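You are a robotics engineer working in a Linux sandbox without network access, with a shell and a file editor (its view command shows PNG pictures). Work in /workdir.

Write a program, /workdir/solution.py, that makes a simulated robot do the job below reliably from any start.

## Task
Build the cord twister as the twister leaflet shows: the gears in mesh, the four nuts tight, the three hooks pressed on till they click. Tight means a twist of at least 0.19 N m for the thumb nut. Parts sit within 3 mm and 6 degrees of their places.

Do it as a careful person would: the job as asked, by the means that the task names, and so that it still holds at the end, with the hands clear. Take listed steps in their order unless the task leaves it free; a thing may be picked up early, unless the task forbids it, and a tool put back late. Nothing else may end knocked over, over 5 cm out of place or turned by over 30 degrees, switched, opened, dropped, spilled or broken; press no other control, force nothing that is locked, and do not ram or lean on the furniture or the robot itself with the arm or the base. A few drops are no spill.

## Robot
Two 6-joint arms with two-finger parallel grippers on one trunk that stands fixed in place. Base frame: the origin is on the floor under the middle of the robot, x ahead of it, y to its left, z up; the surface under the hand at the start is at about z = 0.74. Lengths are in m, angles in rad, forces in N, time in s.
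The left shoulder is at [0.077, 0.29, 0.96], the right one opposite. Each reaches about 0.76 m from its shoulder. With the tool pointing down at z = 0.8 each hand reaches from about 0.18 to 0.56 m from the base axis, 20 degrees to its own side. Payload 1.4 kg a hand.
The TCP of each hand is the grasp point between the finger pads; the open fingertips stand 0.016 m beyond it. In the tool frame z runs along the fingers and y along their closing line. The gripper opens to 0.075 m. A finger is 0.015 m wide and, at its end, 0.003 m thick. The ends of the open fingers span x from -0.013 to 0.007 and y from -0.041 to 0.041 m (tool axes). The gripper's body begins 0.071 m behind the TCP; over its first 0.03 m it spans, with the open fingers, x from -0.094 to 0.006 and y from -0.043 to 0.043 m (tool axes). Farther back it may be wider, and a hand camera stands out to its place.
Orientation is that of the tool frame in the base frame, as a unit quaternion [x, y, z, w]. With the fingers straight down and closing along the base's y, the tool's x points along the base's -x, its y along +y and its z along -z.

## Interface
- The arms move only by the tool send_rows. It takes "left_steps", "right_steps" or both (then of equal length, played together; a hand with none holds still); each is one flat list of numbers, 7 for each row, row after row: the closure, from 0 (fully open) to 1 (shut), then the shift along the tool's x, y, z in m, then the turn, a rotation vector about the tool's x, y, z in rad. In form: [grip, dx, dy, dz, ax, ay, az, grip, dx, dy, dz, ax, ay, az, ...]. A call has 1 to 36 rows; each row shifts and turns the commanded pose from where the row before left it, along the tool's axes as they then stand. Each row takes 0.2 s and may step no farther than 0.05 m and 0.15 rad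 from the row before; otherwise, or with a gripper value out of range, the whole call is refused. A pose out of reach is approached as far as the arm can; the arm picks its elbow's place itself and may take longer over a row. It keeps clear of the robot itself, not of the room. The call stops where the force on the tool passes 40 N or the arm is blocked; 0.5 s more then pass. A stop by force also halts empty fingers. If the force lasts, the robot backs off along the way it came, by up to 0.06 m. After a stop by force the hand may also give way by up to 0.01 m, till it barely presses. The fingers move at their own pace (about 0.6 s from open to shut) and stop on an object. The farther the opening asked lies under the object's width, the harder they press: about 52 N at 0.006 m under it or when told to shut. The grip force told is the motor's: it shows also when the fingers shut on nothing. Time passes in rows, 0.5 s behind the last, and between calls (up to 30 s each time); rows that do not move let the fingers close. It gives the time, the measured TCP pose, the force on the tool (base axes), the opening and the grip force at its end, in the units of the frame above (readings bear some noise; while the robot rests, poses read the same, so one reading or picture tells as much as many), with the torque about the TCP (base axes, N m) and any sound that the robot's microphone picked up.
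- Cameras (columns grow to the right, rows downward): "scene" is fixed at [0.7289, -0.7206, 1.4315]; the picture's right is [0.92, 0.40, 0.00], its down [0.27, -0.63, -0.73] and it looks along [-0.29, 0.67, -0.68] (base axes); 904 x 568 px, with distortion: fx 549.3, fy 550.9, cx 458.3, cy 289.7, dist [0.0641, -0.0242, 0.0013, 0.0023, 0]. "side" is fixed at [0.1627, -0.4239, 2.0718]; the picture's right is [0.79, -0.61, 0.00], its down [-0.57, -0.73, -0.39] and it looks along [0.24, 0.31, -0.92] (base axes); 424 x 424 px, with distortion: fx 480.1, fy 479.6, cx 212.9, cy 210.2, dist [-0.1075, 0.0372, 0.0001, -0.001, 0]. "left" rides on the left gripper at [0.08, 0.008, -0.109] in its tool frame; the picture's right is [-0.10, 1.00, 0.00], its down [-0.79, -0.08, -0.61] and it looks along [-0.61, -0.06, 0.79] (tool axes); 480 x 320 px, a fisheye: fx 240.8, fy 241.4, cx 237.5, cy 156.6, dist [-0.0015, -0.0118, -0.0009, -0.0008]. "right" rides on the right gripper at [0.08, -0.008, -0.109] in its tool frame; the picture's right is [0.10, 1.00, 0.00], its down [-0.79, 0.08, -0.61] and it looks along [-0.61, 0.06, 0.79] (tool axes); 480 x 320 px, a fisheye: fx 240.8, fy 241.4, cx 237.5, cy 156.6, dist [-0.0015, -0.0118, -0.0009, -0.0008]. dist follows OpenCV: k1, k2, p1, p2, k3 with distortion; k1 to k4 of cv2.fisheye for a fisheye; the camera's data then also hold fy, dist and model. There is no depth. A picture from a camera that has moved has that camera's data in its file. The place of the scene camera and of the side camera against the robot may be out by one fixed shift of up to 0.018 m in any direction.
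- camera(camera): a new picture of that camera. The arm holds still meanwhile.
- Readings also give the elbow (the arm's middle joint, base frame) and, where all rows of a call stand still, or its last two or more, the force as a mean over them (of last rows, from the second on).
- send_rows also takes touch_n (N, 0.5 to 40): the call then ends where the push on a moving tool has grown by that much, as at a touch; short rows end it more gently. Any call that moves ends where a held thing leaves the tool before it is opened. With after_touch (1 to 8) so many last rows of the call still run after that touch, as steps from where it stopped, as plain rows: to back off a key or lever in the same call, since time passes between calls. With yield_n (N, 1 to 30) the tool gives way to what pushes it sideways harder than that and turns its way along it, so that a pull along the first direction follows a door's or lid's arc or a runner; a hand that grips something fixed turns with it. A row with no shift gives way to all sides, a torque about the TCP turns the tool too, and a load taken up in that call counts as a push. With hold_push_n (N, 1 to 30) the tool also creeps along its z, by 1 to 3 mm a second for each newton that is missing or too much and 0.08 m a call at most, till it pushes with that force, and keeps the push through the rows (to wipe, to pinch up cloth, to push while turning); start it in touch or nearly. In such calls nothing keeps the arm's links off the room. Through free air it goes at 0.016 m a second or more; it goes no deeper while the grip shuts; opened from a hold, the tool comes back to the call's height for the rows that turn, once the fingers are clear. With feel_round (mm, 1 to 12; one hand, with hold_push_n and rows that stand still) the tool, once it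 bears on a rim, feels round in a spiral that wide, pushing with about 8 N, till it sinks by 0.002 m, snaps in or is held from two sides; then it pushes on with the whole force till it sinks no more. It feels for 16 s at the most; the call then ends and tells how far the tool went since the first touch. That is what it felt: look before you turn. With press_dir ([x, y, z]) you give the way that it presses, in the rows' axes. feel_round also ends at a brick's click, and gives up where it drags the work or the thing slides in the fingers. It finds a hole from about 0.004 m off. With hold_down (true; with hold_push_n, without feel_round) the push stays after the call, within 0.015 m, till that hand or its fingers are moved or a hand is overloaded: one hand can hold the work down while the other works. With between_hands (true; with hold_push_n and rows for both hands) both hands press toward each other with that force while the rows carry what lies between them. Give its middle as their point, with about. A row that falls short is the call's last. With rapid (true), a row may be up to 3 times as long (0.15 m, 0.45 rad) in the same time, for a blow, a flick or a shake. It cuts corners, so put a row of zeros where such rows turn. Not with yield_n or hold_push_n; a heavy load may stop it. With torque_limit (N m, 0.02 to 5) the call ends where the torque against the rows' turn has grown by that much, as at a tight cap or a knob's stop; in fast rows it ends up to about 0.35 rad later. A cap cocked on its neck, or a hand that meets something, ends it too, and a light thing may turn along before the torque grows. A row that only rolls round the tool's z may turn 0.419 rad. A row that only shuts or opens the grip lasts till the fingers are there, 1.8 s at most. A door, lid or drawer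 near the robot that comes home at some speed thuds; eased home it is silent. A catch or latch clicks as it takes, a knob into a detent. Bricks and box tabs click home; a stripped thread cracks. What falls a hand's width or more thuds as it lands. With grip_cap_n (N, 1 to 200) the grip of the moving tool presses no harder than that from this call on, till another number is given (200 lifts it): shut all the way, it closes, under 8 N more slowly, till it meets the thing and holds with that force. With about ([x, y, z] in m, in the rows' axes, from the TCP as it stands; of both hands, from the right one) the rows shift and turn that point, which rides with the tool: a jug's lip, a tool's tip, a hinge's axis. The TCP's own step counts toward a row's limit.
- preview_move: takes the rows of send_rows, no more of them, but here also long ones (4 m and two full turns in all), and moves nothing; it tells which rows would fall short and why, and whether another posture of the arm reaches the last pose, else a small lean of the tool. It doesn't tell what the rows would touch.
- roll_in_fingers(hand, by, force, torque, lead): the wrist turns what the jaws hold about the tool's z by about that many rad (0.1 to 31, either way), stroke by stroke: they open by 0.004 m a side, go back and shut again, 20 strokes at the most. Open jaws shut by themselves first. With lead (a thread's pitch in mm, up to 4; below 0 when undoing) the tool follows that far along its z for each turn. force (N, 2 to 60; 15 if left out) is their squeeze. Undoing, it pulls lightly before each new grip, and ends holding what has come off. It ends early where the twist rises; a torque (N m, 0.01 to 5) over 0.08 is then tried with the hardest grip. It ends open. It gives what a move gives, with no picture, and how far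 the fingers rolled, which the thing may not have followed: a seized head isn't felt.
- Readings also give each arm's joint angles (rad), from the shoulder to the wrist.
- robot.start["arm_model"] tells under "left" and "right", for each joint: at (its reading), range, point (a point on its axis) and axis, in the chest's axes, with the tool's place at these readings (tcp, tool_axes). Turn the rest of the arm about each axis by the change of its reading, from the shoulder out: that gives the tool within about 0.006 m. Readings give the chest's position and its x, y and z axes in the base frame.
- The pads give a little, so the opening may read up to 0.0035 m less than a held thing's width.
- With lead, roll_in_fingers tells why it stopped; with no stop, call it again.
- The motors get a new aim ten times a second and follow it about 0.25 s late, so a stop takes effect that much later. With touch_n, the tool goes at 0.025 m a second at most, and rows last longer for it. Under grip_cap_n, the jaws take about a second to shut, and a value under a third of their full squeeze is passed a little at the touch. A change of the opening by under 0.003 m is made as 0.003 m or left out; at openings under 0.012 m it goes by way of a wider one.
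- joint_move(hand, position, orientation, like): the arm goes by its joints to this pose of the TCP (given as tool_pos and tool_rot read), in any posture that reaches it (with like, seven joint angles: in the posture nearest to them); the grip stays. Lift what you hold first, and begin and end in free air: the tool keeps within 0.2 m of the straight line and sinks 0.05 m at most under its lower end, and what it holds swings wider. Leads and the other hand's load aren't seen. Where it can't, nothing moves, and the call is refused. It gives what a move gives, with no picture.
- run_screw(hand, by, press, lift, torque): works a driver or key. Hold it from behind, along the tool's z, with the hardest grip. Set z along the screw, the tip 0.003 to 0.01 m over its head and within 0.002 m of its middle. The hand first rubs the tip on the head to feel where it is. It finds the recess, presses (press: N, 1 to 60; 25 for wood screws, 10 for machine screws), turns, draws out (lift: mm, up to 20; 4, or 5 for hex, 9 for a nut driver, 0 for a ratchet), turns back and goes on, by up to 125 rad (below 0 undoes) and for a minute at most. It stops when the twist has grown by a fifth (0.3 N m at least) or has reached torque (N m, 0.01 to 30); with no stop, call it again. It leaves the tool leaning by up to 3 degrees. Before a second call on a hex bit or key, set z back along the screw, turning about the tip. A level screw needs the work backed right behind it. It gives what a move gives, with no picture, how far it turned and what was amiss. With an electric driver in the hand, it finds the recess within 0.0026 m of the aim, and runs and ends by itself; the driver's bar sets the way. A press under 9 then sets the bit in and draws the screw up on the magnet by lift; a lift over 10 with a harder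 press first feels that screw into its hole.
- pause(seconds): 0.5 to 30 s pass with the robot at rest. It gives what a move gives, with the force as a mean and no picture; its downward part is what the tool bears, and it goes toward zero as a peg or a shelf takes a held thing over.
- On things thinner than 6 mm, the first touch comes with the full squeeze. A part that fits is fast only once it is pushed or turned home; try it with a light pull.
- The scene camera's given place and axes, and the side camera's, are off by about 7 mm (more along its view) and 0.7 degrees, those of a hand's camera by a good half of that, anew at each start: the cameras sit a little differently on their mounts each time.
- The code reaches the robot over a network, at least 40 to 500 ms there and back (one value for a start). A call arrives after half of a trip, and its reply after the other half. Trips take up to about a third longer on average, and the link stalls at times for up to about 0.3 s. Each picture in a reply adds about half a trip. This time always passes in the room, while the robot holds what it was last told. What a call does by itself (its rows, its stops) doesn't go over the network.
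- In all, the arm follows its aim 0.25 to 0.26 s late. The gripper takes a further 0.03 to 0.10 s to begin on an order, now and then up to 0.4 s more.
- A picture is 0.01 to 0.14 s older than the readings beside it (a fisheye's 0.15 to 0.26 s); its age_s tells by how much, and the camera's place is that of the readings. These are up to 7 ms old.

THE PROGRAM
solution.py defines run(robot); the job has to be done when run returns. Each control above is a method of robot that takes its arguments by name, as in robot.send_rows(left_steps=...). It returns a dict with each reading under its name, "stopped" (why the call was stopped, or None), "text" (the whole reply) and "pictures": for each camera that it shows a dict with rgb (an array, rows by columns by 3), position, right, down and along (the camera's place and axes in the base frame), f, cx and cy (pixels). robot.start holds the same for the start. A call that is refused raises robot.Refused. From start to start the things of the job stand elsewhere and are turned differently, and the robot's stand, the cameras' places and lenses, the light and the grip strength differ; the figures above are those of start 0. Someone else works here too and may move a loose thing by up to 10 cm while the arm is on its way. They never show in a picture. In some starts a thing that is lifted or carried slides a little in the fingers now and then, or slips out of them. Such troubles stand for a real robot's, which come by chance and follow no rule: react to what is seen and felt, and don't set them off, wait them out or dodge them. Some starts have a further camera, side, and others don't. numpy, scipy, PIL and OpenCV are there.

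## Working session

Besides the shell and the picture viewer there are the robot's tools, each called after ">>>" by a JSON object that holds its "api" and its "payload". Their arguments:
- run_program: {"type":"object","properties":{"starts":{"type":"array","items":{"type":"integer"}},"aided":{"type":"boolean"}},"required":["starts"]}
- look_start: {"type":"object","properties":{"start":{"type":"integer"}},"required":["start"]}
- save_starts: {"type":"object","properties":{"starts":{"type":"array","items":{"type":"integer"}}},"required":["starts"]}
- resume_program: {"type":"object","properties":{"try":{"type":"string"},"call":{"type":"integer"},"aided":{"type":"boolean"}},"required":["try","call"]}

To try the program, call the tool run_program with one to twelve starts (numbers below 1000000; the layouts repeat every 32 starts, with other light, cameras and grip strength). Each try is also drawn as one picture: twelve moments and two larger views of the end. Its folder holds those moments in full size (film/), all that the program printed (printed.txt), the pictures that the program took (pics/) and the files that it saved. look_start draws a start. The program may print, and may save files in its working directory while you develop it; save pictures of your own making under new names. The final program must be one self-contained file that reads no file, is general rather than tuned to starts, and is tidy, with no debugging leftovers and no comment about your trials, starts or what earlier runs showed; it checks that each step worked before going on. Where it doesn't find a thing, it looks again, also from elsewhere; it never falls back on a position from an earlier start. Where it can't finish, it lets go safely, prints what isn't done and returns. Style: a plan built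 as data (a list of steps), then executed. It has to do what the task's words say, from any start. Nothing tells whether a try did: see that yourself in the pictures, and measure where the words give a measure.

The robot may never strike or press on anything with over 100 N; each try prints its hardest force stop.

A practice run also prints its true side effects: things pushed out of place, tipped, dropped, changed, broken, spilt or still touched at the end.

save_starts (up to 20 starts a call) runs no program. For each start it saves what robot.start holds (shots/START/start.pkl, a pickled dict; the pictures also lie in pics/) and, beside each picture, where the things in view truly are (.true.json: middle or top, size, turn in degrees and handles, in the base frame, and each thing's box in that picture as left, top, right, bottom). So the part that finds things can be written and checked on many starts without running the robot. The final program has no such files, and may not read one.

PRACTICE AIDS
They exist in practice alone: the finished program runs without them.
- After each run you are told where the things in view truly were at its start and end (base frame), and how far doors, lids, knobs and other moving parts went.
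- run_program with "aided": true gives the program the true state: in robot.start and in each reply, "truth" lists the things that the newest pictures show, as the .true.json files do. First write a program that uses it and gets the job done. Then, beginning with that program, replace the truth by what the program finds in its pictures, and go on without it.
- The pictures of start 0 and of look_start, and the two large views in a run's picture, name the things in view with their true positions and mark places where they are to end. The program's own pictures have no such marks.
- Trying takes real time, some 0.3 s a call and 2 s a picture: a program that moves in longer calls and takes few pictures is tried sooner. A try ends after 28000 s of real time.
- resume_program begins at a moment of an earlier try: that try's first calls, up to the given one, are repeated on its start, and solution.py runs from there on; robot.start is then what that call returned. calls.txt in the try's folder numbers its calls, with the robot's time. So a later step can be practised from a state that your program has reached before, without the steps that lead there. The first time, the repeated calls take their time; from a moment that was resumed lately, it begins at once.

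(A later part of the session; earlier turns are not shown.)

```bash
cd /workdir && mkdir -p bak/11 && cp src/*.py bak/11/ && cat src/a_head.py src/b_arm.py src/f_hand.py
```

```text
"""Builds the cord twister with two arms, guided by the hand cameras."""
import copy
import functools
import itertools

import cv2
import numpy as np
from scipy.linalg import block_diag
from scipy.ndimage import map_coordinates
from scipy.spatial import ConvexHull
from scipy.spatial.transform import Rotation

MM = 0.001
DEG = np.pi / 180
UP = np.array([0.0, 0.0, 1.0])


class Trouble(Exception):
    """A step did not work out; the message says what was seen or felt."""


# ---------------------------------------------------------------- poses

def unit(v):
    v = np.asarray(v, float)
    return v / (np.linalg.norm(v, axis=-1, keepdims=True) + 1e-12)


def wrap(angle, period=2 * np.pi):
    return (angle + period / 2) % period - period / 2


def turn(vector):
    """Rotation matrices of rotation vectors."""
    vector = np.array(vector, float)
    if vector.ndim == 1:
        return cv2.Rodrigues(vector)[0]
    return Rotation.from_rotvec(vector.reshape(-1, 3)).as_matrix().reshape(vector.shape + (3,))


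def turn_vector(matrix):
    return Rotation.from_matrix(matrix[..., :3, :3]).as_rotvec()


def about(axis, angle):
    return turn(np.multiply.outer(angle, np.eye(3)["xyz".index(axis)]))


def pose(rotation=np.eye(3), place=(0, 0, 0)):
    rotation, place = np.asarray(rotation, float), np.asarray(place, float)
    result = np.zeros(np.broadcast_shapes(rotation.shape[:-2], place.shape[:-1]) + (4, 4))
    result[..., :3, :3], result[..., :3, 3], result[..., 3, 3] = rotation, place, 1
    return result


def inverse(frame):
    back = np.swapaxes(frame[..., :3, :3], -1, -2)
    return pose(back, -(back @ frame[..., :3, 3:])[..., 0])


def apply(frame, points):
    moved = np.asarray(points, float) @ np.swapaxes(frame[..., :3, :3], -1, -2)
    return moved + (frame[..., None, :3, 3] if frame.ndim > 2 and np.ndim(points) > 1 else frame[..., :3, 3])


def shifted(frame, shift):
    return pose(frame[..., :3, :3], frame[..., :3, 3] + shift)


def nudged(frame, step):
    """The frame shifted by step[:3] and turned about its origin by step[3:], in its parent's axes."""
    step = np.asarray(step, float)
    return pose(turn(step[..., 3:]) @ frame[..., :3, :3], frame[..., :3, 3] + step[..., :3])


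def difference(frame, other):
    """The step that nudges other into frame."""
    spin = turn_vector(frame[..., :3, :3] @ np.swapaxes(other[..., :3, :3], -1, -2))
    return np.concatenate([frame[..., :3, 3] - other[..., :3, 3], spin], -1)


def swung(frame, centre, vector):
    """The frame turned about the point centre."""
    rotation = turn(vector)
    return pose(rotation, centre - rotation @ centre) @ frame


def heading(vector):
    return np.arctan2(vector[..., 1], vector[..., 0])


def tool_axes(yaw, tilt):
    """Fingers down, then tipped by tilt toward the heading yaw; the closing line stays level."""
    return about("z", yaw) @ about("y", np.pi - np.asarray(tilt))


def align(source, target):
    """The least rotation vector that takes the direction source to target."""
    axis = np.cross(unit(source), unit(target))
    return unit(axis) * np.arctan2(np.linalg.norm(axis), unit(source) @ unit(target))


def spread(place, spin):
    """Covariance of a pose from its standard deviations."""
    return np.diag(np.r_[np.broadcast_to(place, 3), np.broadcast_to(spin, 3)] ** 2.0)


def spin_doubt(frame, angle):
    """Covariance of a pose that may be turned about its own z."""
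    return block_diag(np.zeros((3, 3)), np.outer(frame[:3, 2], frame[:3, 2]) * angle ** 2)


def jacobian(function, x, h=1e-6):
    value = function(x)
    return value, np.stack([(function(x + h * e) - value) / h for e in np.eye(len(x))], -1)


def grid(*axes):
    return [a.ravel() for a in np.meshgrid(*axes, indexing="ij")]


# ---------------------------------------------------------------- arm

class Arm:
    """Closed-form kinematics. Joints: heading, shoulder, elbow, wrist pitch, wrist sway, roll."""

    def __init__(self, model, chest):
        used = [0, 1, 3, 4, 5, 6]
        at, limits = np.array(model["at"])[used], np.array(model["range"])[used] + [0.05, -0.05]
        point = np.array(model["point"])[used] + chest
        axes = Rotation.from_matrix(np.array(model["tool_axes"]).T).as_matrix()
        self.start = pose(axes, np.array(model["tcp"]) + chest)
        self.root = np.r_[point[0, :2], point[1, 2]]
        self.stand_off = np.linalg.norm(point[1] - self.root)
        self.upper, self.fore = np.linalg.norm(point[2:4] - point[1:3], axis=1)
        self.crook = at[2] - np.linalg.norm(align(point[2] - point[1], point[3] - point[2]))
        sway_axis = unit(np.array(model["axis"])[used][4])
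        wrist = point[4] + sway_axis * ((point[3] - point[4]) @ sway_axis)
        self.neck = np.linalg.norm(wrist - point[3])
        self.reach = axes.T @ (self.start[:3, 3] - wrist) * [1, 0, 1]
        self.low = np.r_[-2.0, limits[1, 0], self.crook + 0.31, limits[3, 0], limits[4, 0] - np.pi / 2, limits[5, 0]]
        self.high = np.r_[2.0, limits[1:4, 1], limits[4, 1] - np.pi / 2, limits[5, 1]]

    @staticmethod
    def _plane(angle):
        out = np.stack([np.cos(angle), np.sin(angle), 0 * angle], -1)
        return out, np.cross(UP, out), lambda a: np.sin(a)[..., None] * out + np.cos(a)[..., None] * UP

    def forward(self, joints):
        head, shoulder, elbow, pitch, sway, roll = np.moveaxis(np.asarray(joints, float), -1, 0)
        out, side, lean = self._plane(head)
        total = shoulder + elbow + pitch
        wrist = (self.root + self.stand_off * out + self.upper * lean(shoulder)
                 + self.fore * lean(shoulder + elbow - self.crook) + self.neck * lean(total))
        z = np.cos(sway)[..., None] * lean(total) + np.sin(sway)[..., None] * side
        level = lean(total + np.pi / 2)
        x = np.cos(roll)[..., None] * level + np.sin(roll)[..., None] * np.cross(z, level)
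        axes = np.stack([x, np.cross(z, x), z], -1)
        return pose(axes, wrist + axes @ self.reach)

    def joints(self, frame, least_elbow=-np.inf):
        x, z = frame[..., :3, 0], frame[..., :3, 2]
        wrist = frame[..., :3, 3] - frame[..., :3, :3] @ self.reach - self.root
        head = heading(wrist)
        out, side, lean = self._plane(head)
        total = np.arctan2((z * out).sum(-1), z[..., 2]) % (2 * np.pi)
        sway = np.arcsin(np.clip((z * side).sum(-1), -1, 1))
        level = lean(total + np.pi / 2)
        roll = np.arctan2((x * np.cross(z, level)).sum(-1), (x * level).sum(-1))
        link = wrist - self.stand_off * out - self.neck * lean(total)
        cosine = ((link ** 2).sum(-1) - self.upper ** 2 - self.fore ** 2) / (2 * self.upper * self.fore)
        bend = np.maximum(np.arccos(np.clip(cosine, -1, 1)), least_elbow - self.crook)
        shoulder = (np.arctan2((link * out).sum(-1), link[..., 2])
                    - np.arctan2(self.fore * np.sin(bend), self.upper + self.fore * np.cos(bend)))
        elbow = bend + self.crook
        return np.stack([head, shoulder, elbow, total - shoulder - elbow, sway, roll], -1)

    def margin(self, joints):
        """How far the nearest joint is from its end; below zero out of reach."""
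        return np.minimum(joints - self.low, self.high - joints).min(-1)


# ---------------------------------------------------------------- hand

FINGER_BACK = np.array([(-7.2, 0, 16), (-17.7, 0, 5), (-27.2, 0, -10), (-36.6, 0, -25), (-46.9, 0, -40)])
FINGER_OUTSIDE = np.array([(6.3, 2.3, 16), (6.8, 4.2, 3), (6.7, 6.6, -10), (8.4, 9.4, -22), (8.6, 14.7, -35),
                           (9.0, 20.3, -50)])
# Cross sections of a finger: z, then from and to in x, then its thickness.
FINGER_CUTS = np.array([(16, -7, 6.5, 3), (3, -17, 7, 4.8), (-10, -27, 7, 7.2), (-22, -35, 8, 10), (-40, -49, 9, 18),
                        (-55, -72, 9, 25), (-71, -94, 9, 27)])
OPENING = 75 * MM
# Under load the links bend on by this share of what the joints give, which the readings do not show.
FLEX = 0.1
# The springs of the joints, in N m per rad.
SPRINGS = np.array([200, 550, 200, 12, 12, 12.0])
IDLE_HAND = Shape(hulls=[box((-110, -50, -290), (20, 50, 16)), box((0, -25, -130), (100, 25, -90))])


def hand_shape(width):
    """Fingers and palm, as they block the hand camera's view."""
    hulls = [box((-94, -46, -105), (9, 46, -66))]
    for side, (a, b) in itertools.product((1, -1), ((0, 2), (2, 3), (3, 6))):
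        hulls.append([(x, side * (width / MM / 2 + y), z) for z, back, front, thick in FINGER_CUTS[[a, b]]
                      for x in (back, front) for y in (0.6, thick)])
    return Shape(hulls=hulls)


@functools.lru_cache(maxsize=64)
def hand_balls(width):
    """Balls (x, y, z, radius) that fill the fingers, the palm and the wrist."""
    balls = []
    for z in (14.5, 11, 7, 3, -2, -7, -13, -20, -28, -38, -49, -61):
        back, front, thick = (np.interp(-z, -FINGER_CUTS[:, 0], FINGER_CUTS[:, k]) for k in (1, 2, 3))
        radius = thick / 2
        count = int(np.ceil((front - back - thick) / max(3.5, 1.3 * radius))) + 1
        balls += [(x, side * (width / MM / 2 + radius), z, radius)
                  for x in np.linspace(back + radius, front - radius, count) for side in (1, -1)]
    balls += [(x, y, -78, 17) for x in np.linspace(-80, -16, 4) for y in np.linspace(-34, 34, 5)]
    balls += [(-4, y, z, 10) for y in np.linspace(-36, 36, 9) for z in (-69, -86)]
    balls += [(-44, 0, z, 36) for z in (-120, -150, -180)] + [(-44, 0, -225, 48), (-95, 0, -168, 40)]
    return np.array(balls) * MM


def camera_balls(camera):
    """Balls that fill the hand camera and its rod."""
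    lens = camera[:3, 3] / MM
    housing = lens - 4 * camera[:3, 2]
    balls = [(*(housing + camera[:3, :3] @ corner), 8) for corner in box((-6, -6, -6), (6, 6, 6))]
    balls += [(*(lens + share * (np.array([-44, 0, -112]) - lens)), 6) for share in np.linspace(0.12, 0.75, 9)]
    return np.array(balls) * MM


class Hand:
    """Moves one arm. Its public poses are true ones.

    The motors' readings differ from them by the joint offsets, the pose of the arm's stand and the tool's stretch.
    """

    def __init__(self, robot, side):
        start = robot.start
        self.robot, self.side = robot, side
        self.arm = Arm(start["arm_model"][side], np.array(start["chest position"]))
        self.told_mount = inverse(self.arm.start) @ Shot(start["pictures"][side]).told
        self.mount, self.offsets, self.stand, self.stretch = self.told_mount, np.zeros(6), pose(), pose()
        self.command = self.arm.start
        self.gap, self.load, self.part, self.exit = OPENING, None, None, None
        self.tried, self.clicked, self.raking = [], False, False
        self.note(start)

    def note(self, reply):
        self.reply = reply
        self.reading = pose(Rotation.from_quat(reply[self.side + "_tool_rot"]).as_matrix(),
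                            reply[self.side + "_tool_pos"])
        self.width = reply[self.side + "_grip_width"]
        self.clicked |= "snap" in reply["text"]
        self.force, self.torque = (np.array(reply[self.side + name]) for name in ("_contact_force", "_ft_torque"))

    def true(self, reading):
        return self.frame_at(self.arm.joints(reading))

    def joints(self, frame, least_elbow=-np.inf):
        own = inverse(self.stand) @ frame @ inverse(self.stretch)
        return self.arm.joints(own, least_elbow + self.offsets[2]) - self.offsets

    def allowed(self, frame):
        """The joints within their ranges that come nearest to the frame; its place matters more than its turn."""
        for _ in range(4):
            wanted = self.joints(frame, self.arm.low[2])
            joints = np.clip(wanted, self.arm.low, self.arm.high)
            if np.allclose(joints, wanted):
                break
            frame = pose(self.frame_at(joints)[..., :3, :3], frame[..., :3, 3])
        return joints

    def frame_at(self, joints):
        return self.stand @ self.arm.forward(joints + self.offsets) @ self.stretch

    def margin(self, frame):
        return self.arm.margin(self.joints(frame))

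    def balls(self, width, load=None):
        """Balls that fill the hand and the load, a body in the tool's axes."""
        balls = np.vstack([hand_balls(width), camera_balls(self.mount)])
        if load is None:
            return balls
        skin = apply(load.frame, np.vstack([load.shape.bulk.skin, load.shape.marks[::8, :3]]))
        return np.vstack([balls, np.c_[skin, np.zeros(len(skin))]])

    def staleness(self, frames):
        """A cost for poses like those at which something has gone wrong before."""
        cost = np.zeros(len(frames))
        for old in self.tried:
            apart = np.linalg.norm(frames[:, :3, 3] - old[:3, 3], axis=1) / (30 * MM)
            askew = np.linalg.norm(frames[:, :3, :3] - old[:3, :3], axis=(1, 2)) / 0.7
            cost += 3 * np.clip(1 - np.maximum(apart, askew) ** 2, 0, 1)
        return cost

    def bodies(self):
        """Bodies around the hand and its forearm as they stand."""
        wrist, elbow = apply(self.aim, -self.arm.reach), np.array(self.reply[self.side + "_elbow"])
        limb = Shape(hulls=[np.vstack([box(end / MM - 50, end / MM + 50) for end in (wrist, elbow)])])
        return [Body(IDLE_HAND, self.aim), Body(limb, pose())]

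    def held(self, frame=None):
        """The load as a body in the room, if there is one, with the hand where it is or at the frame."""
        return [Body(self.load.shape, (self.frame if frame is None else frame) @ self.load.frame)] if self.load else []

    def drift(self, frame):
        """How far the load is beside where the tool pose frame has it."""
        return np.linalg.norm(difference(self.frame @ self.load.frame, frame @ self.load.frame)[:2])

    def hidden_share(self, sights):
        """For each line of sight, how much of the load's outline the fingers hide."""
        ways, index = np.unique(np.round(8 * sights @ self.frame[:3, :3]), axis=0, return_inverse=True)
        points, fingers = apply(self.load.frame, self.load.shape.marks[::3, :3]), hand_shape(self.width)
        shares = [fingers.hides(eye, points[~self.load.hides(eye, points)], grown=1.5 * MM).mean()
                  for eye in self.load.middle - 0.2 * unit(ways)]
        return np.array(shares)[index.ravel()]

    def within_reach(self, frame):
        return self.frame_at(self.allowed(frame))

    @property
    def frame(self):
        joints = self.arm.joints(self.reading)
        return self.frame_at(joints + FLEX * (joints - self.arm.joints(self.command)))

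    @property
    def aim(self):
        return self.true(self.command)

    @property
    def busy(self):
        """Whether the hand is bringing a part to its place, and so has the right of way."""
        return self.part is not None and not self.raking

    def rows(self, frames, gaps, stride, twist):
        """Rows that take the command through the frames, none longer than stride or twist, to four decimals."""
        rows, command = [], self.command
        for target, gap in zip(self.arm.forward(self.allowed(np.array(frames))), gaps):
            step = difference(target, command)
            count = int(np.ceil(max(np.linalg.norm(step[:3]) / stride, np.linalg.norm(step[3:]) / twist, 1e-9)))
            for left in range(count, 0, -1):
                shift, spin = np.round(difference(target, command).reshape(2, 3) @ command[:3, :3] / left, 4).tolist()
                command = command @ pose(turn(spin), shift)
                rows.append(([float(np.clip(1 - gap / OPENING, 0, 1)), *shift, *spin], command))
        return rows

    def play(self, frames, gaps=None, rest=0, stride=0.045, twist=0.14, **options):
        """Commands the frames in turn and rests for some rows. Gives why it stopped early, if it did."""
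        frames = list(frames) + [frames[-1]] * rest
        gaps = list(np.broadcast_to(self.gap if gaps is None else gaps, len(frames) - rest))
        rows = self.rows(frames, gaps + gaps[-1:] * rest, stride, twist)
        for first in range(0, len(rows), 36):
            chunk = rows[first:first + 36]
            reply = self.robot.send_rows(**{self.side + "_steps": [x for row, _ in chunk for x in row]}, **options)
            self.note(reply)
            self.command, self.gap = chunk[-1][1], (1 - chunk[-1][0][0]) * OPENING
            if reply["stopped"] or "out of reach" in reply["text"]:
                self.command = self.reading
                return reply["stopped"] or "out of reach"
        return None

    def go(self, frames, rest=0, **options):
        """Moves through free air."""
        stopped = self.play(frames, rest=rest, **options)
        if stopped:
            raise Trouble(f"the {self.side} hand was stopped: {stopped}")

    def settle(self, target, within=0.5 * MM, tries=4):
        """Corrects for the joints' friction till the hand is at the target."""
        for _ in range(tries):
            miss = difference(target, self.frame)
            if np.linalg.norm(miss[:3]) < within and np.linalg.norm(miss[3:]) < 12 * within:
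                break
            self.go([nudged(self.aim, 0.75 * miss)], rest=2)

    def anchor(self):
        """Makes the command known, by a move of the joints to the nearest pose with some reach to spare."""
        goal = self.arm.forward(np.clip(self.arm.joints(self.reading), self.arm.low + 0.05, self.arm.high - 0.05))
        like = np.maximum(self.reply[self.side + "_joint angles"], [-9, -9, -9, self.arm.low[2] + 0.1, -9, -9, -9])
        self.note(self.robot.joint_move(hand=self.side, position=goal[:3, 3].tolist(), like=like.tolist(),
                                        orientation=Rotation.from_matrix(goal[:3, :3]).as_quat().tolist()))
        self.command = goal

    def lower(self, bottom, step=2.5 * MM, line=None):
        """Lowers the hand down to the height bottom, and tells whether it was held up before.

        While the hand is above the pose line, its load is steered to pass where that pose has it.
        """
        free = None
        while self.frame[2, 3] > bottom:
            if self.force[2] > 16:
                return True
            before, aim = self.frame[2, 3], shifted(self.aim, -step * UP)
            if free is not None and line is not None and before > line[2, 3]:
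                load = self.load.frame
                gains = [0.7, 0.7, 0, 0, 0, 0.6 * (self.load.shape.radius > 60 * MM)]
                aim = nudged(aim @ load, gains * difference(line @ load, self.frame @ load)) @ inverse(load)
            self.go([aim], rest=2, stride=5 * MM)
            state = np.array([self.frame[2, 3] - self.aim[2, 3], self.force[2]])
            free = state if free is None else free
            lag, push = state - free
            if lag > 5 * MM or push > 4 or (lag > 2 * MM and push > 1.5 and before - self.frame[2, 3] < 0.4 * step):
                return True
        return False

    def press(self, pushes, floor, creep):
        """Presses the load down with these forces in turn, keeping it upright.

        It ends where the load clicks, has crept aside by so much, or the hand gets to the height floor.
        """
        start = self.frame
        origin = (start @ self.load.frame)[:3, 3]
        for push in pushes:
            mouth, joints = (self.frame @ self.load.frame)[:3, 3], self.joints(self.frame)
            if self.clicked or self.frame[2, 3] < floor or self.drift(start) > creep:
                break
            _, slope = jacobian(lambda step: (self.frame_at(joints + step) @ self.load.frame)[:3, 3], np.zeros(6))
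            give, aside = slope.T / SPRINGS[:, None], 0.6 * self.force * [1, 1, 0]
            aside = aside / max(1, np.linalg.norm(slope @ give @ aside) / (2 * MM))
            aim = self.frame_at(self.joints(self.aim) + give @ (aside - 0.8 * (push - self.force[2]) * UP))
            aim = shifted(aim, 0.4 * (origin - mouth) * [1, 1, 0])
            aim = swung(aim, mouth, 0.7 * difference(start, self.frame)[3:])
            if self.play([aim], rest=2, stride=0.01, twist=0.04):
                break
        self.ease()

    def ease(self):
        """Stops pressing."""
        self.go([self.frame], rest=2, stride=0.01, twist=0.04)

    def withdraw(self):
        """Goes straight back to where the hand last was in free air."""
        if self.exit is not None:
            self.go([self.exit], rest=3, stride=8 * MM, twist=0.05)
            self.exit = None

    def set_gap(self, gap, **options):
        self.go([self.aim], gaps=gap, **options)

    def look(self):
        shot = Shot(self.robot.camera(camera=self.side)["pictures"][self.side])
        shot.hand, shot.width, shot.reading = self, self.width, shot.told @ inverse(self.told_mount)
        self.place_shot(shot)
        return shot

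    def place_shot(self, shot):
        shot.tool = self.true(shot.reading)
        shot.frame = shot.tool @ self.mount
        shot.blockers = [Body(hand_shape(shot.width), shot.tool)]


def find_mount(hand, shots):
    """The camera's true place on the hand, and its doubt, from the outline of the dark fingers."""
    def outline(shot, mount):
        shot.frame = mount
        marks, inward = [], []
        for side in (1, -1):
            for line, way in ((FINGER_BACK, side), (FINGER_OUTSIDE, -side)):
                if line is FINGER_OUTSIDE or shot.width > 30 * MM:
                    marks.append(path_marks((line + (0, shot.width / MM / 2 + 0.6, 0)) * (1, side, 1), 2.5))
                    inward += [way] * len(marks[-1])
        points, directions = np.vstack(marks)[:, :3] * MM, np.vstack(marks)[:, 3:]
        pixels = shot.pixels(points)
        along = unit(shot.pixels(points + 1e-4 * directions) - pixels)
        normals = np.c_[-along[:, 1], along[:, 0]]
        return points, pixels, normals * (np.sign(normals[:, 0]) * inward)[:, None]

    def darkening(shot, pixels, normals, half):
        return (shot.sample(pixels - half * normals) - shot.sample(pixels + half * normals)).mean(-1)

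    shifts = np.stack(grid(np.arange(-24, 25.0), np.arange(-24, 25.0)), -1)
    score = 0
    for shot in shots:
        _, pixels, normals = outline(shot, hand.told_mount)
        score = score + darkening(shot, pixels + shifts[:, None], normals, 3).clip(-30, 30).mean(1)
    sideways = -shifts[score.argmax()] / shots[0].focal * np.linalg.norm(hand.told_mount[:3, 3])
    mount = shifted(hand.told_mount, hand.told_mount[:3, :2] @ sideways)
    known = np.linalg.inv(spread(4 * MM, 0.35 * DEG))
    for sigma in (5, 4, 3, 2, 1.5, 1, 1):
        normal, pull = known, known @ difference(mount, hand.told_mount)
        for shot in shots:
            points, pixels, normals = outline(shot, mount)
            steps = np.arange(-2 * sigma, 2 * sigma + 0.01, 0.1)
            contrast = darkening(shot, pixels + steps[:, None, None] * normals, normals, 0.8)
            best = (contrast * np.exp(-0.1 * (steps / sigma) ** 2)[:, None]).argmax(0)
            targets = pixels + steps[best, None] * normals

            def misses(step):
                shot.frame = nudged(mount, step)
                return ((shot.pixels(points) - targets) * normals).sum(1)

            miss, slope = jacobian(misses, np.zeros(6))
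            weights = np.clip(contrast.max(0) / 12 - 0.2, 0, 1) / (1 + (miss / (0.6 * sigma)) ** 2) / len(shots)
            normal, pull = normal + slope.T @ (weights[:, None] * slope), pull + slope.T @ (weights * miss)
        mount = nudged(mount, -np.linalg.solve(normal, pull))
    return mount, np.linalg.inv(normal)
```

```bash
cd /workdir && cat src/o_build.py src/z_plan.py
```

```text
# ---------------------------------------------------------------- assembly

class Seat:
    """Where a part belongs, in mm: its origin in the base's axes, how far above that it meets its mate, and how much
    of that way is screwed."""

    def __init__(self, kind, x, y, z, depth, thread=0):
        self.kind, self.place, self.depth, self.thread = kind, np.array([x, y, z]) * MM, depth * MM, thread * MM


# The offsets (mm), along and across the camera's line of sight, at which a part is tried on its mate. Under a push
# the soft wrist lets it creep away from the camera, so most of them lie on the near side.
TAPS = [(-0.3, 0), (-0.3, 0), (-1.3, 0), (0.8, 0), (-2.4, 0), (-1, 1.2), (-1, -1.2), (2.2, 0), (-3.5, 0)]
# By how many mm a nut seems nearer than it is to the camera of a hand that leans by 45 degrees.
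NUT_BIAS = 1.4
TIGHT = 0.28
# The grips (N) at which the fingers slip on a nut before its thread can come to harm.
RUNNING_GRIP, FINAL_GRIP = 30, 45
STROKE_GAP, STROKE_LIFT, STROKE_STEP = 14 * MM, 2.5 * MM, 0.22
BRISK = dict(rapid=True, twist=0.3)


class Builder(Fetcher):
    """Fits the parts to their seats."""

    def fitted(self, kind):
        return [part for part in self.parts if part.kind is kind and part.seat]

    def sight_base(self, shot):
        """The base as this shot places it; once the cover is on and hides it, by way of the cover."""
        mark, held = (self.fitted(LID) or [self.base])[0], [body for hand in self.hands for body in hand.held()]
        guess = Body(mark.shape, mark.frame, spread(1.5 * MM, 0.3 * DEG))
        body, score, _ = track(guess, shot, self.others(mark) + held)
        if score < LEAST_FIT or np.linalg.norm(body.middle - mark.middle) > (12 if score > 0.65 else 4.5) * MM:
            body = guess
        return Body(BASE, body.frame @ inverse(mark.frame) @ self.base.frame, body.doubt)

    def seat_frame(self, seat, base):
        """The frame of a seated part; a small gear is turned so that its teeth fall between the drive gear's."""
        spin = 0.0
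        if seat.kind is PINION:
            side, drive = heading(seat.place), heading((inverse(self.base.frame) @ self.fitted(DRIVE)[0].frame)[:3, 0])
            spin = side + np.pi + (side - drive) * DRIVE.teeth / PINION.teeth + np.pi / PINION.teeth
        return base @ pose(about("z", spin), seat.place)

    def gauge(self, part, seat, shot, high):
        """Whether the shot shows the part on the seat's axis, less than high above the seat. If so, notes its pose."""
        base = self.sight_base(shot)
        spin, teeth = heading((inverse(self.base.frame) @ part.frame)[:3, 0]), part.kind.teeth
        twists = np.array([0, -1, 1]) * 2 * np.pi / (3 * teeth) if teeth > 1 else [0]
        doubt = spread(np.array([0.4, 0.4, 2.5]) * MM, np.array([0.7, 0.7, 4]) * DEG) + base.doubt
        guesses = [Body(part.shape, base.frame @ pose(about("z", spin + twist), seat.place + rise * MM * UP), doubt)
                   for rise in (0, 5, 10) for twist in twists]
        body, score, _ = max((track(guess, shot, self.others(part)) for guess in guesses), key=lambda found: found[1])
        local = inverse(base.frame) @ body.frame
        height = local[2, 3] - seat.place[2]
        if score < LEAST_FIT or not -2.5 * MM < height < high + 2.2 * MM:
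            return False
        place = seat.place + np.clip(height, 0, seat.thread) * UP
        part.frame = self.base.frame @ pose(about("z", heading(local[:3, 0])), place)
        part.seat, part.unsure = seat, False
        return True

    def is_seated(self, part, seat, shots, high):
        """Gauges the part in the shots, and in further ones before it says no."""
        for count in range(3):
            if len(shots) == count:
                distance = 0.11 + 1.5 * max(part.shape.radius, 0.04)
                shots.append(self.look_at(part.middle, distance, unlike=shots, skip=[part]))
            if self.gauge(part, seat, shots[-1], high):
                return True
        return False

    def moves_for(self, parts, goals):
        """Next moves that take the parts toward the goals, with their costs and parts. It stops at a good one.

        A hand that leans back has its camera right above its load, from where a hook hides its shaft.
        """
        options = []
        for regrasp, good_enough in ((False, 3), (True, 7)):
            for part in parts:
                dislikes = 5 * (part.kind is STRAND_HOOK) * (part.kind.slants < -12 * DEG)
                move = plan_move(self.hands, part, goals, self.free_spots(part) if regrasp else [],
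                                 lambda hand: self.obstacles(hand, [part]), dislikes)
                options += [(move.cost, part, move)] if move else []
                if move and move.cost < good_enough:
                    break
            if any(cost < good_enough + 2 for cost, _, _ in options):
                break
        return options

    def choose(self, seat):
        """The part that is easiest to bring to the seat, and its next move; no move if it had to be pushed first.

        A part that has come to lie on the base is in the way, and goes first. If none can be had, it may be that a mark
        on the bench was taken for a part, so the bench is searched for one more.
        """
        kind = seat.kind
        goal = shifted(self.seat_frame(seat, self.base.frame), seat.thread * UP)
        goals = [(goal, 0)] + [(shifted(goal, 12 * MM * UP), 0.4)] * (kind is SLEEVE)
        loose = sorted((part for part in self.parts if part.kind is kind and not part.seat),
                       key=lambda part: np.linalg.norm(part.middle - goal[:3, 3]))
        strays = [part for part in loose if Body(TWISTER, self.base.frame).distance(part.middle[None])[0] < 5 * MM]
        for parts in (strays, loose):
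            options = self.moves_for(parts, goals)
            awkward = all(cost > 12 for cost, _, _ in options)
            if awkward and any(self.push(part, plan_push(self, part)) for part in parts):
                return None, None
            if options:
                return min(options, key=lambda option: option[0])[1:]
        self.search(kind, self.sweep(self.on_bench(SWEEP, -30), 75), more=1)
        raise Trouble(f"no hand can bring a {kind.name} to its place")

    def fit(self, seat):
        """Brings a part to the seat, by way of pushes and free spots if need be."""
        middle = apply(self.seat_frame(seat, self.base.frame), seat.kind.shape.middle)
        for part in self.parts:
            upright = part.frame[2, 2] > 0.9 or seat.kind.flips
            if part.kind is seat.kind and upright and np.linalg.norm(part.middle - middle) < 12 * MM:
                if part.seat or seat.kind is not STRAND_HOOK and self.is_seated(part, seat, [], seat.thread):
                    return
        for _ in range(12):
            part, move = self.choose(seat)
            if move and self.advance(part, move):
                return self.insert(move, seat)
        raise Trouble(f"the {seat.kind.name} does not come to lie so that it can be fitted")

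    def gather(self, seat):
        """Fetches the shaded parts, as far as that can be done now. seat is that of the drive gear, which may rake."""
        self.fit(seat)
        for _ in range(24):
            jobs = sorted(self.shaded(), key=lambda job: job[1].cost if job[1] else np.inf)
            if jobs and is_easy(jobs[0][1]):
                self.relocate(*jobs[0])
            elif not any(self.shove(part, seat) for part, _ in jobs):
                if not jobs or jobs[0][1] is None:
                    return
                self.relocate(*jobs[0])

    def shove(self, part, seat):
        """Pushes the part with a finger, or rakes the shaded parts with the drive gear. Tells whether it could."""
        push, gear = plan_push(self, part), self.fitted(DRIVE)[0]
        move = plan_rake(self, part, gear, 1.5 * push.worth + 2 * MM)
        if move is None:
            return self.push(part, push)
        gear.seat = None
        self.advance(gear, move)
        move.hand.raking = True
        for _ in range(12):
            if not any(self.push(part, plan_push(self, part)) for part, grip in self.shaded() if not is_easy(grip)):
                break
        move.hand.raking = False
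        self.insert(move, seat)
        return True

    def sight_seat(self, seat, shot):
        """The base as this shot places it at the seat; for a hook, that is by the end of its shaft."""
        base = self.sight_base(shot).frame
        if seat.kind is STRAND_HOOK:
            doubt = spread(np.array([1, 1, 0.4]) * MM, 0.1 * DEG)
            shaft = Body(SHAFT_END, base @ pose(place=seat.place * [1, 1, 0]), doubt)
            screens = self.fitted(LID) + [body for hand in self.hands for body in hand.held()]
            found, score, share = track(shaft, shot, screens)
            if score > GOOD_FIT and share > 0.7:
                return shifted(base, found.middle - shaft.middle)
        return base

    def cross_check(self, hand, seat, base, shot):
        """Corrects the held part's pose by the partner's shot. base is where the hand's own camera has the base."""
        load = hand.load
        shot.blockers.append(Body(hand_shape(hand.width), hand.frame))
        shot.tool = shot.blockers[-1].frame = self.sight_seat(seat, shot) @ inverse(base) @ hand.frame
        depth = np.r_[3 * MM * unit(load.middle - hand.mount[:3, 3]), 0, 0, 0]
        load.doubt = load.doubt + np.outer(depth, depth) + spread(0.3 * MM + 0.015 * load.shape.radius, 0.7 * DEG)
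        self.inspect(hand, shot)

    def line_up(self, hand, seat, tool, height, watched):
        """Holds the part at the height above the seat, on its axis. Gives the tool pose that would seat it.

        One camera hardly tells how far away things are; if the part is watched, the partner's looks on from the side.
        """
        kind = seat.kind
        for _ in range(4):
            shot = hand.look()
            self.inspect(hand, shot)
            if kind is PINION:
                self.gauge(self.fitted(DRIVE)[0], self.fitted(DRIVE)[0].seat, shot, 0)
            base = self.sight_seat(seat, shot)
            if watched:
                self.cross_check(hand, seat, base, self.partner(hand).look())
            tool = carried(tool, tool @ hand.load.frame, self.seat_frame(seat, base), kind.teeth * kind.meshes)
            self.check_room(hand, shifted(tool, min(seat.depth, 12 * MM) * UP))
            miss = difference(shifted(tool, height * UP), hand.frame)
            hand.settle(shifted(tool, height * UP), 1.5 * MM, 2)
            if np.linalg.norm(miss[:3]) < 5 * MM and np.linalg.norm(miss[3:]) < 2 * DEG:
                break
        return tool

    def watch(self, hand, seat):
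        """Brings the partner's camera to look at the seat from the side. Tells whether it got there."""
        target = apply(self.base.frame, seat.place + (seat.depth + 6 * MM) * UP)
        eye = apply(hand.frame, hand.mount[:3, 3])
        try:
            self.travel(*self.viewpoint(target, 0.19 + seat.kind.shape.radius, 40, [eye], 75), rest=3)
        except Trouble:
            return False
        return True

    def check_room(self, hand, tool):
        if hand.margin(tool) < 0 or clearance(hand.balls(hand.width), tool[None], self.obstacles(hand))[0] < -2 * MM:
            raise Trouble(f"the {hand.part.kind.name} sits askew in the fingers")

    def insert(self, move, seat):
        hand, part, kind = move.hand, move.hand.part, seat.kind
        if move.goal[2, 2] < 0:
            hand.load.frame = flipped(hand.load.frame, kind)
        goal = self.seat_frame(seat, self.base.frame)
        tool = carried(move.put, move.put @ hand.load.frame, goal, kind.teeth * kind.meshes)
        self.check_room(hand, shifted(tool, min(seat.depth, 12 * MM) * UP))
        self.travel(hand, shifted(tool, (seat.depth + 12 * MM) * UP), rest=3)
        rest = max(move.goal[2, 3] - goal[2, 3], 0) if move.goal[2, 2] > 0 else 12 * MM
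        watched = False
        for count, (along, across) in enumerate(TAPS):
            if count == (kind is not LID):
                watched = self.watch(hand, seat)
            tool = self.line_up(hand, seat, tool, seat.depth + 11 * MM, watched)
            hand.exit = hand.aim
            sight = about("z", heading(goal[:3, 3] - apply(tool, hand.mount[:3, 3])))
            along -= (kind is THUMB_NUT) * NUT_BIAS * 2 * tool[2, 0] * tool[2, 2]
            tap = shifted(tool, sight @ [along, across, 0] * MM)
            if self.enter(hand, shifted(tap, seat.depth * UP)):
                if self.click_on(hand, tool) if kind is STRAND_HOOK else self.slide_on(hand, seat, tap, rest):
                    break
            hand.withdraw()
        else:
            raise Trouble(f"the {kind.name} does not go into its place")
        self.let_go(hand, move.put_way)
        if not self.is_seated(part, seat, [hand.look()], seat.thread) and not hand.clicked:
            raise Trouble(f"the {kind.name} is not in its place")
        part.seat, part.unsure = seat, False
        hand.tried.pop()

    def enter(self, hand, rim):
        """Lowers the part onto its mate, which it meets at the tool pose rim. Tells whether it sinks in."""
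        floor = rim[2, 3] - 4.5 * MM
        if not hand.lower(floor, line=shifted(rim, 1.5 * MM * UP)):
            return True
        hand.press((5, 8, 11), floor, 3 * MM)
        if hand.frame[2, 3] > floor and hand.drift(rim) > 4 * MM:
            return False
        if hand.part.kind is PINION and hand.lower(floor):
            self.jiggle(hand, 0, 12 * DEG)
        return not hand.lower(floor)

    def slide_on(self, hand, seat, tool, rest):
        """Lowers the part along its mate to the height rest over the seat. Tells whether it may be let go.

        It also may if it binds only when it is well on its mate, since it then slides home by itself.
        """
        floor, slack = tool[2, 3] + rest, (2 if seat.thread else 3.5) * MM
        for reach in (0, 1, 1.7, 2.5):
            if reach:
                self.jiggle(hand, reach * MM, 5 * DEG * reach * (seat.kind is PINION))
            if not hand.lower(floor + 10 * MM, 7 * MM):
                hand.lower(floor - 3 * MM)
            if hand.drift(tool) > 5 * MM or hand.frame[2, 3] < floor + slack:
                break
        if hand.drift(tool) > 5 * MM or hand.frame[2, 3] > max(floor + slack, tool[2, 3] + seat.depth - 15 * MM):
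            return False
        hand.ease()
        return True

    def jiggle(self, hand, reach, twist):
        """Moves the held part round in a small circle and turns it to and fro, without easing off."""
        aim, centre = hand.aim, (hand.frame @ hand.load.frame)[:3, 3]
        hand.go([shifted(swung(aim, centre, twist * np.sin(angle) * UP), reach * np.r_[np.cos(angle), np.sin(angle), 0])
                 for angle in np.linspace(0, 2 * np.pi, 13)] + [aim], rest=2)

    def click_on(self, hand, tool):
        """Presses the hook on with a growing force. Tells whether it clicked."""
        hand.lower(tool[2, 3] + 2 * MM)
        hand.press(range(6, 31, 2), tool[2, 3] - 12 * MM, 6 * MM)
        return hand.clicked

    def plan_strokes(self, nut):
        """The hand, its grasp of the nut and the headings between which it can turn that the farthest."""
        yaws = np.radians(np.arange(180, -181, -5))
        frames = pose(about("z", yaws), apply(self.base.frame, nut.seat.place + STROKE_LIFT * UP))
        options = []
        for hand in self.hands:
            for grasp, flaw in zip(THUMB_NUT.grasps, THUMB_NUT.flaws):
                if grasp[2, 2] < -0.3 and grasp[2, 0] < 0.3:
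                    free = np.all([hand.margin(shifted(frames @ grasp, z * MM * UP)) > 0.05 for z in (0, 25)], 0)
                    options.append((stroke_cost(yaws[longest_run(free)], grasp, flaw), hand, grasp, flaw, free))
        best = (np.inf,)
        for cost, hand, grasp, flaw, free in sorted(options, key=lambda option: option[0]):
            if cost >= best[0]:
                break
            balls, bodies = hand.balls(THUMB_NUT.widths[0] + STROKE_GAP), self.obstacles(hand, [nut])
            free[free] = clearance(balls, frames[free] @ grasp, bodies) > 4 * MM
            span = yaws[longest_run(free)]
            span = span[max(0, (len(span) - 25) // 2):][:25]
            cost = stroke_cost(span, grasp, flaw) + hand.staleness(frames[np.isin(yaws, span[:1])] @ grasp).sum()
            best = min(best, (cost, hand, grasp, span), key=lambda option: option[0])
        if np.isinf(best[0]):
            raise Trouble("no hand can turn the nut")
        return best[1], best[2], best[3][0], best[3][-1]

    def tighten(self, seat):
        """Runs the nut down stroke by stroke, and then turns it slowly till it is tight."""
        self.fit(seat)
        nut = next(part for part in self.parts if part.seat is seat)
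        hand, grasp, first, last = self.plan_strokes(nut)
        width, centre = THUMB_NUT.widths[0], apply(self.base.frame, seat.place + STROKE_LIFT * UP)
        wide = width + STROKE_GAP

        def tools(start, end):
            yaws = np.linspace(start, end, 2 + int(abs(end - start) / STROKE_STEP))[1:]
            return list(pose(about("z", yaws), centre) @ grasp)

        def twist():
            return hand.torque[2] + np.cross(hand.frame[:3, 3] - centre, hand.force)[2]

        def take_anew(yaw, squeeze):
            frames = [hand.aim] + tools(yaw, first) + tools(first, first) * 2
            hand.go(frames, gaps=[wide] * (len(frames) - 1) + [0], grip_cap_n=squeeze, **BRISK)
            hand.exit = shifted(hand.aim, 30 * MM * UP)
            if abs(hand.width + 1.5 * MM - width) > 3 * MM:
                nut.seat, nut.unsure = None, True
                raise Trouble(f"the fingers closed to {hand.width / MM:.0f} mm on the nut")

        def swing(start, end, **options):
            """Turns the nut. Gives the heading that it got to, and whether it was stopped."""
            stopped = hand.play(tools(start, end), rest=2, **options)
            yaw = start + wrap(heading((hand.frame @ inverse(grasp))[:3, 0]) - start)
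            hand.exit = shifted(hand.aim, 30 * MM * UP)
            return yaw, stopped

        def comes_tight():
            for yaw in np.arange(first - 5 * DEG, max(last, first - 61 * DEG), -5 * DEG):
                swing(yaw, yaw)
                firm.append(twist() > TIGHT)
                if sum(firm[-2:]) == 2 or sum(firm) > 3:
                    return yaw, True
            return yaw, False

        hand.gap, yaw, firm = wide, first, []
        hand.tried += tools(yaw, yaw)
        shot = self.look_from(hand, shifted(tools(yaw, yaw)[0], 25 * MM * UP))
        centre = apply(self.sight_base(shot).frame, seat.place + STROKE_LIFT * UP)
        hand.exit = hand.aim
        hand.go(tools(yaw, yaw), stride=8 * MM)
        for _ in range(int(9 * 2 * np.pi / (first - last)) + 4):
            take_anew(yaw, RUNNING_GRIP)
            yaw, stopped = swing(first, last, torque_limit=0.2, **BRISK)
            if stopped or twist() > 0.6 * TIGHT:
                take_anew(yaw, FINAL_GRIP)
                yaw, tight = comes_tight()
                if tight:
                    break
        else:
            raise Trouble("the nut does not come tight")
        hand.set_gap(wide, rest=1, grip_cap_n=200)
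        hand.withdraw()
        if not self.is_seated(nut, seat, [hand.look()], 0):
            raise Trouble("the nut binds before it is down")
        hand.tried.pop()


def longest_run(flags):
    """The slice of the longest run of true flags."""
    edges = np.flatnonzero(np.diff(np.r_[0, flags, 0])).reshape(-1, 2)
    return slice(*max(edges, key=lambda run: run[1] - run[0], default=(0, 0)))


def stroke_cost(yaws, grasp, flaw):
    if len(yaws) < 5:
        return np.inf
    return 2.1 / min(yaws[0] - yaws[-1], 2.1) + 2 * (1 + grasp[2, 2]) + 2 * flaw


# ---------------------------------------------------------------- the plan

# How often a step is tried, and the time after which none is tried again.
ATTEMPTS, TIME_LIMIT = 8, 7200


def make_plan():
    """The steps in the leaflet's order, each as its name, the Builder's method and that method's arguments."""
    centre, shafts, studs = Seat(DRIVE, 0, 0, -21.8, 34), list(enumerate(BUSHES[1:], 1)), list(enumerate(STUDS, 1))
    plan = [("find the base", Builder.find_station),
            ("find the parts", Builder.take_stock),
            ("set the drive gear in", Builder.fit, centre),
            ("fetch the parts from behind the base", Builder.gather, centre)]
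    plan += [(f"mesh small gear {n}", Builder.fit, Seat(PINION, x, y, 0.5, 11.7)) for n, (x, y) in shafts]
    plan += [(f"slide spacer {n} on", Builder.fit, Seat(SLEEVE, x, y, 0, STUD_TOP)) for n, (x, y) in studs]
    plan += [("put the cover on", Builder.fit, Seat(LID, 0, 0, 35.5, 18.8))]
    for n, (x, y) in studs:
        seat = Seat(THUMB_NUT, x, y, 39.7, 14.6, thread=6.2)
        plan += [(f"set nut {n} on", Builder.fit, seat), (f"tighten nut {n}", Builder.tighten, seat)]
    plan += [(f"press hook {n} on", Builder.fit, Seat(STRAND_HOOK, x, y, 43.5, 9.5)) for n, (x, y) in shafts]
    return plan


def carry_out(builder, name, action, *arguments):
    """Does one step; after any trouble it frees the hands, looks anew and tries again. Tells whether it is done."""
    for attempt in range(ATTEMPTS):
        try:
            if attempt and builder.parts:
                builder.regain()
            action(builder, *arguments)
            return True
        except (Trouble, builder.robot.Refused) as trouble:
            print(f"{name}: {trouble}")
        if attempt and max(hand.reply["time"] for hand in builder.hands) > TIME_LIMIT:
            break
    return False


def clear_hands(builder):
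    builder.free_hands()
    builder.travel(builder.hands[0], builder.rest_pose(builder.hands[0]))


def run(robot):
    builder, plan = Builder(robot), make_plan()
    while plan and carry_out(builder, *plan[0]):
        plan.pop(0)
    carry_out(builder, "clear the hands", clear_hands)
    print("Not done: " + ", ".join(step[0] for step in plan) if plan else "The cord twister is built.")
```

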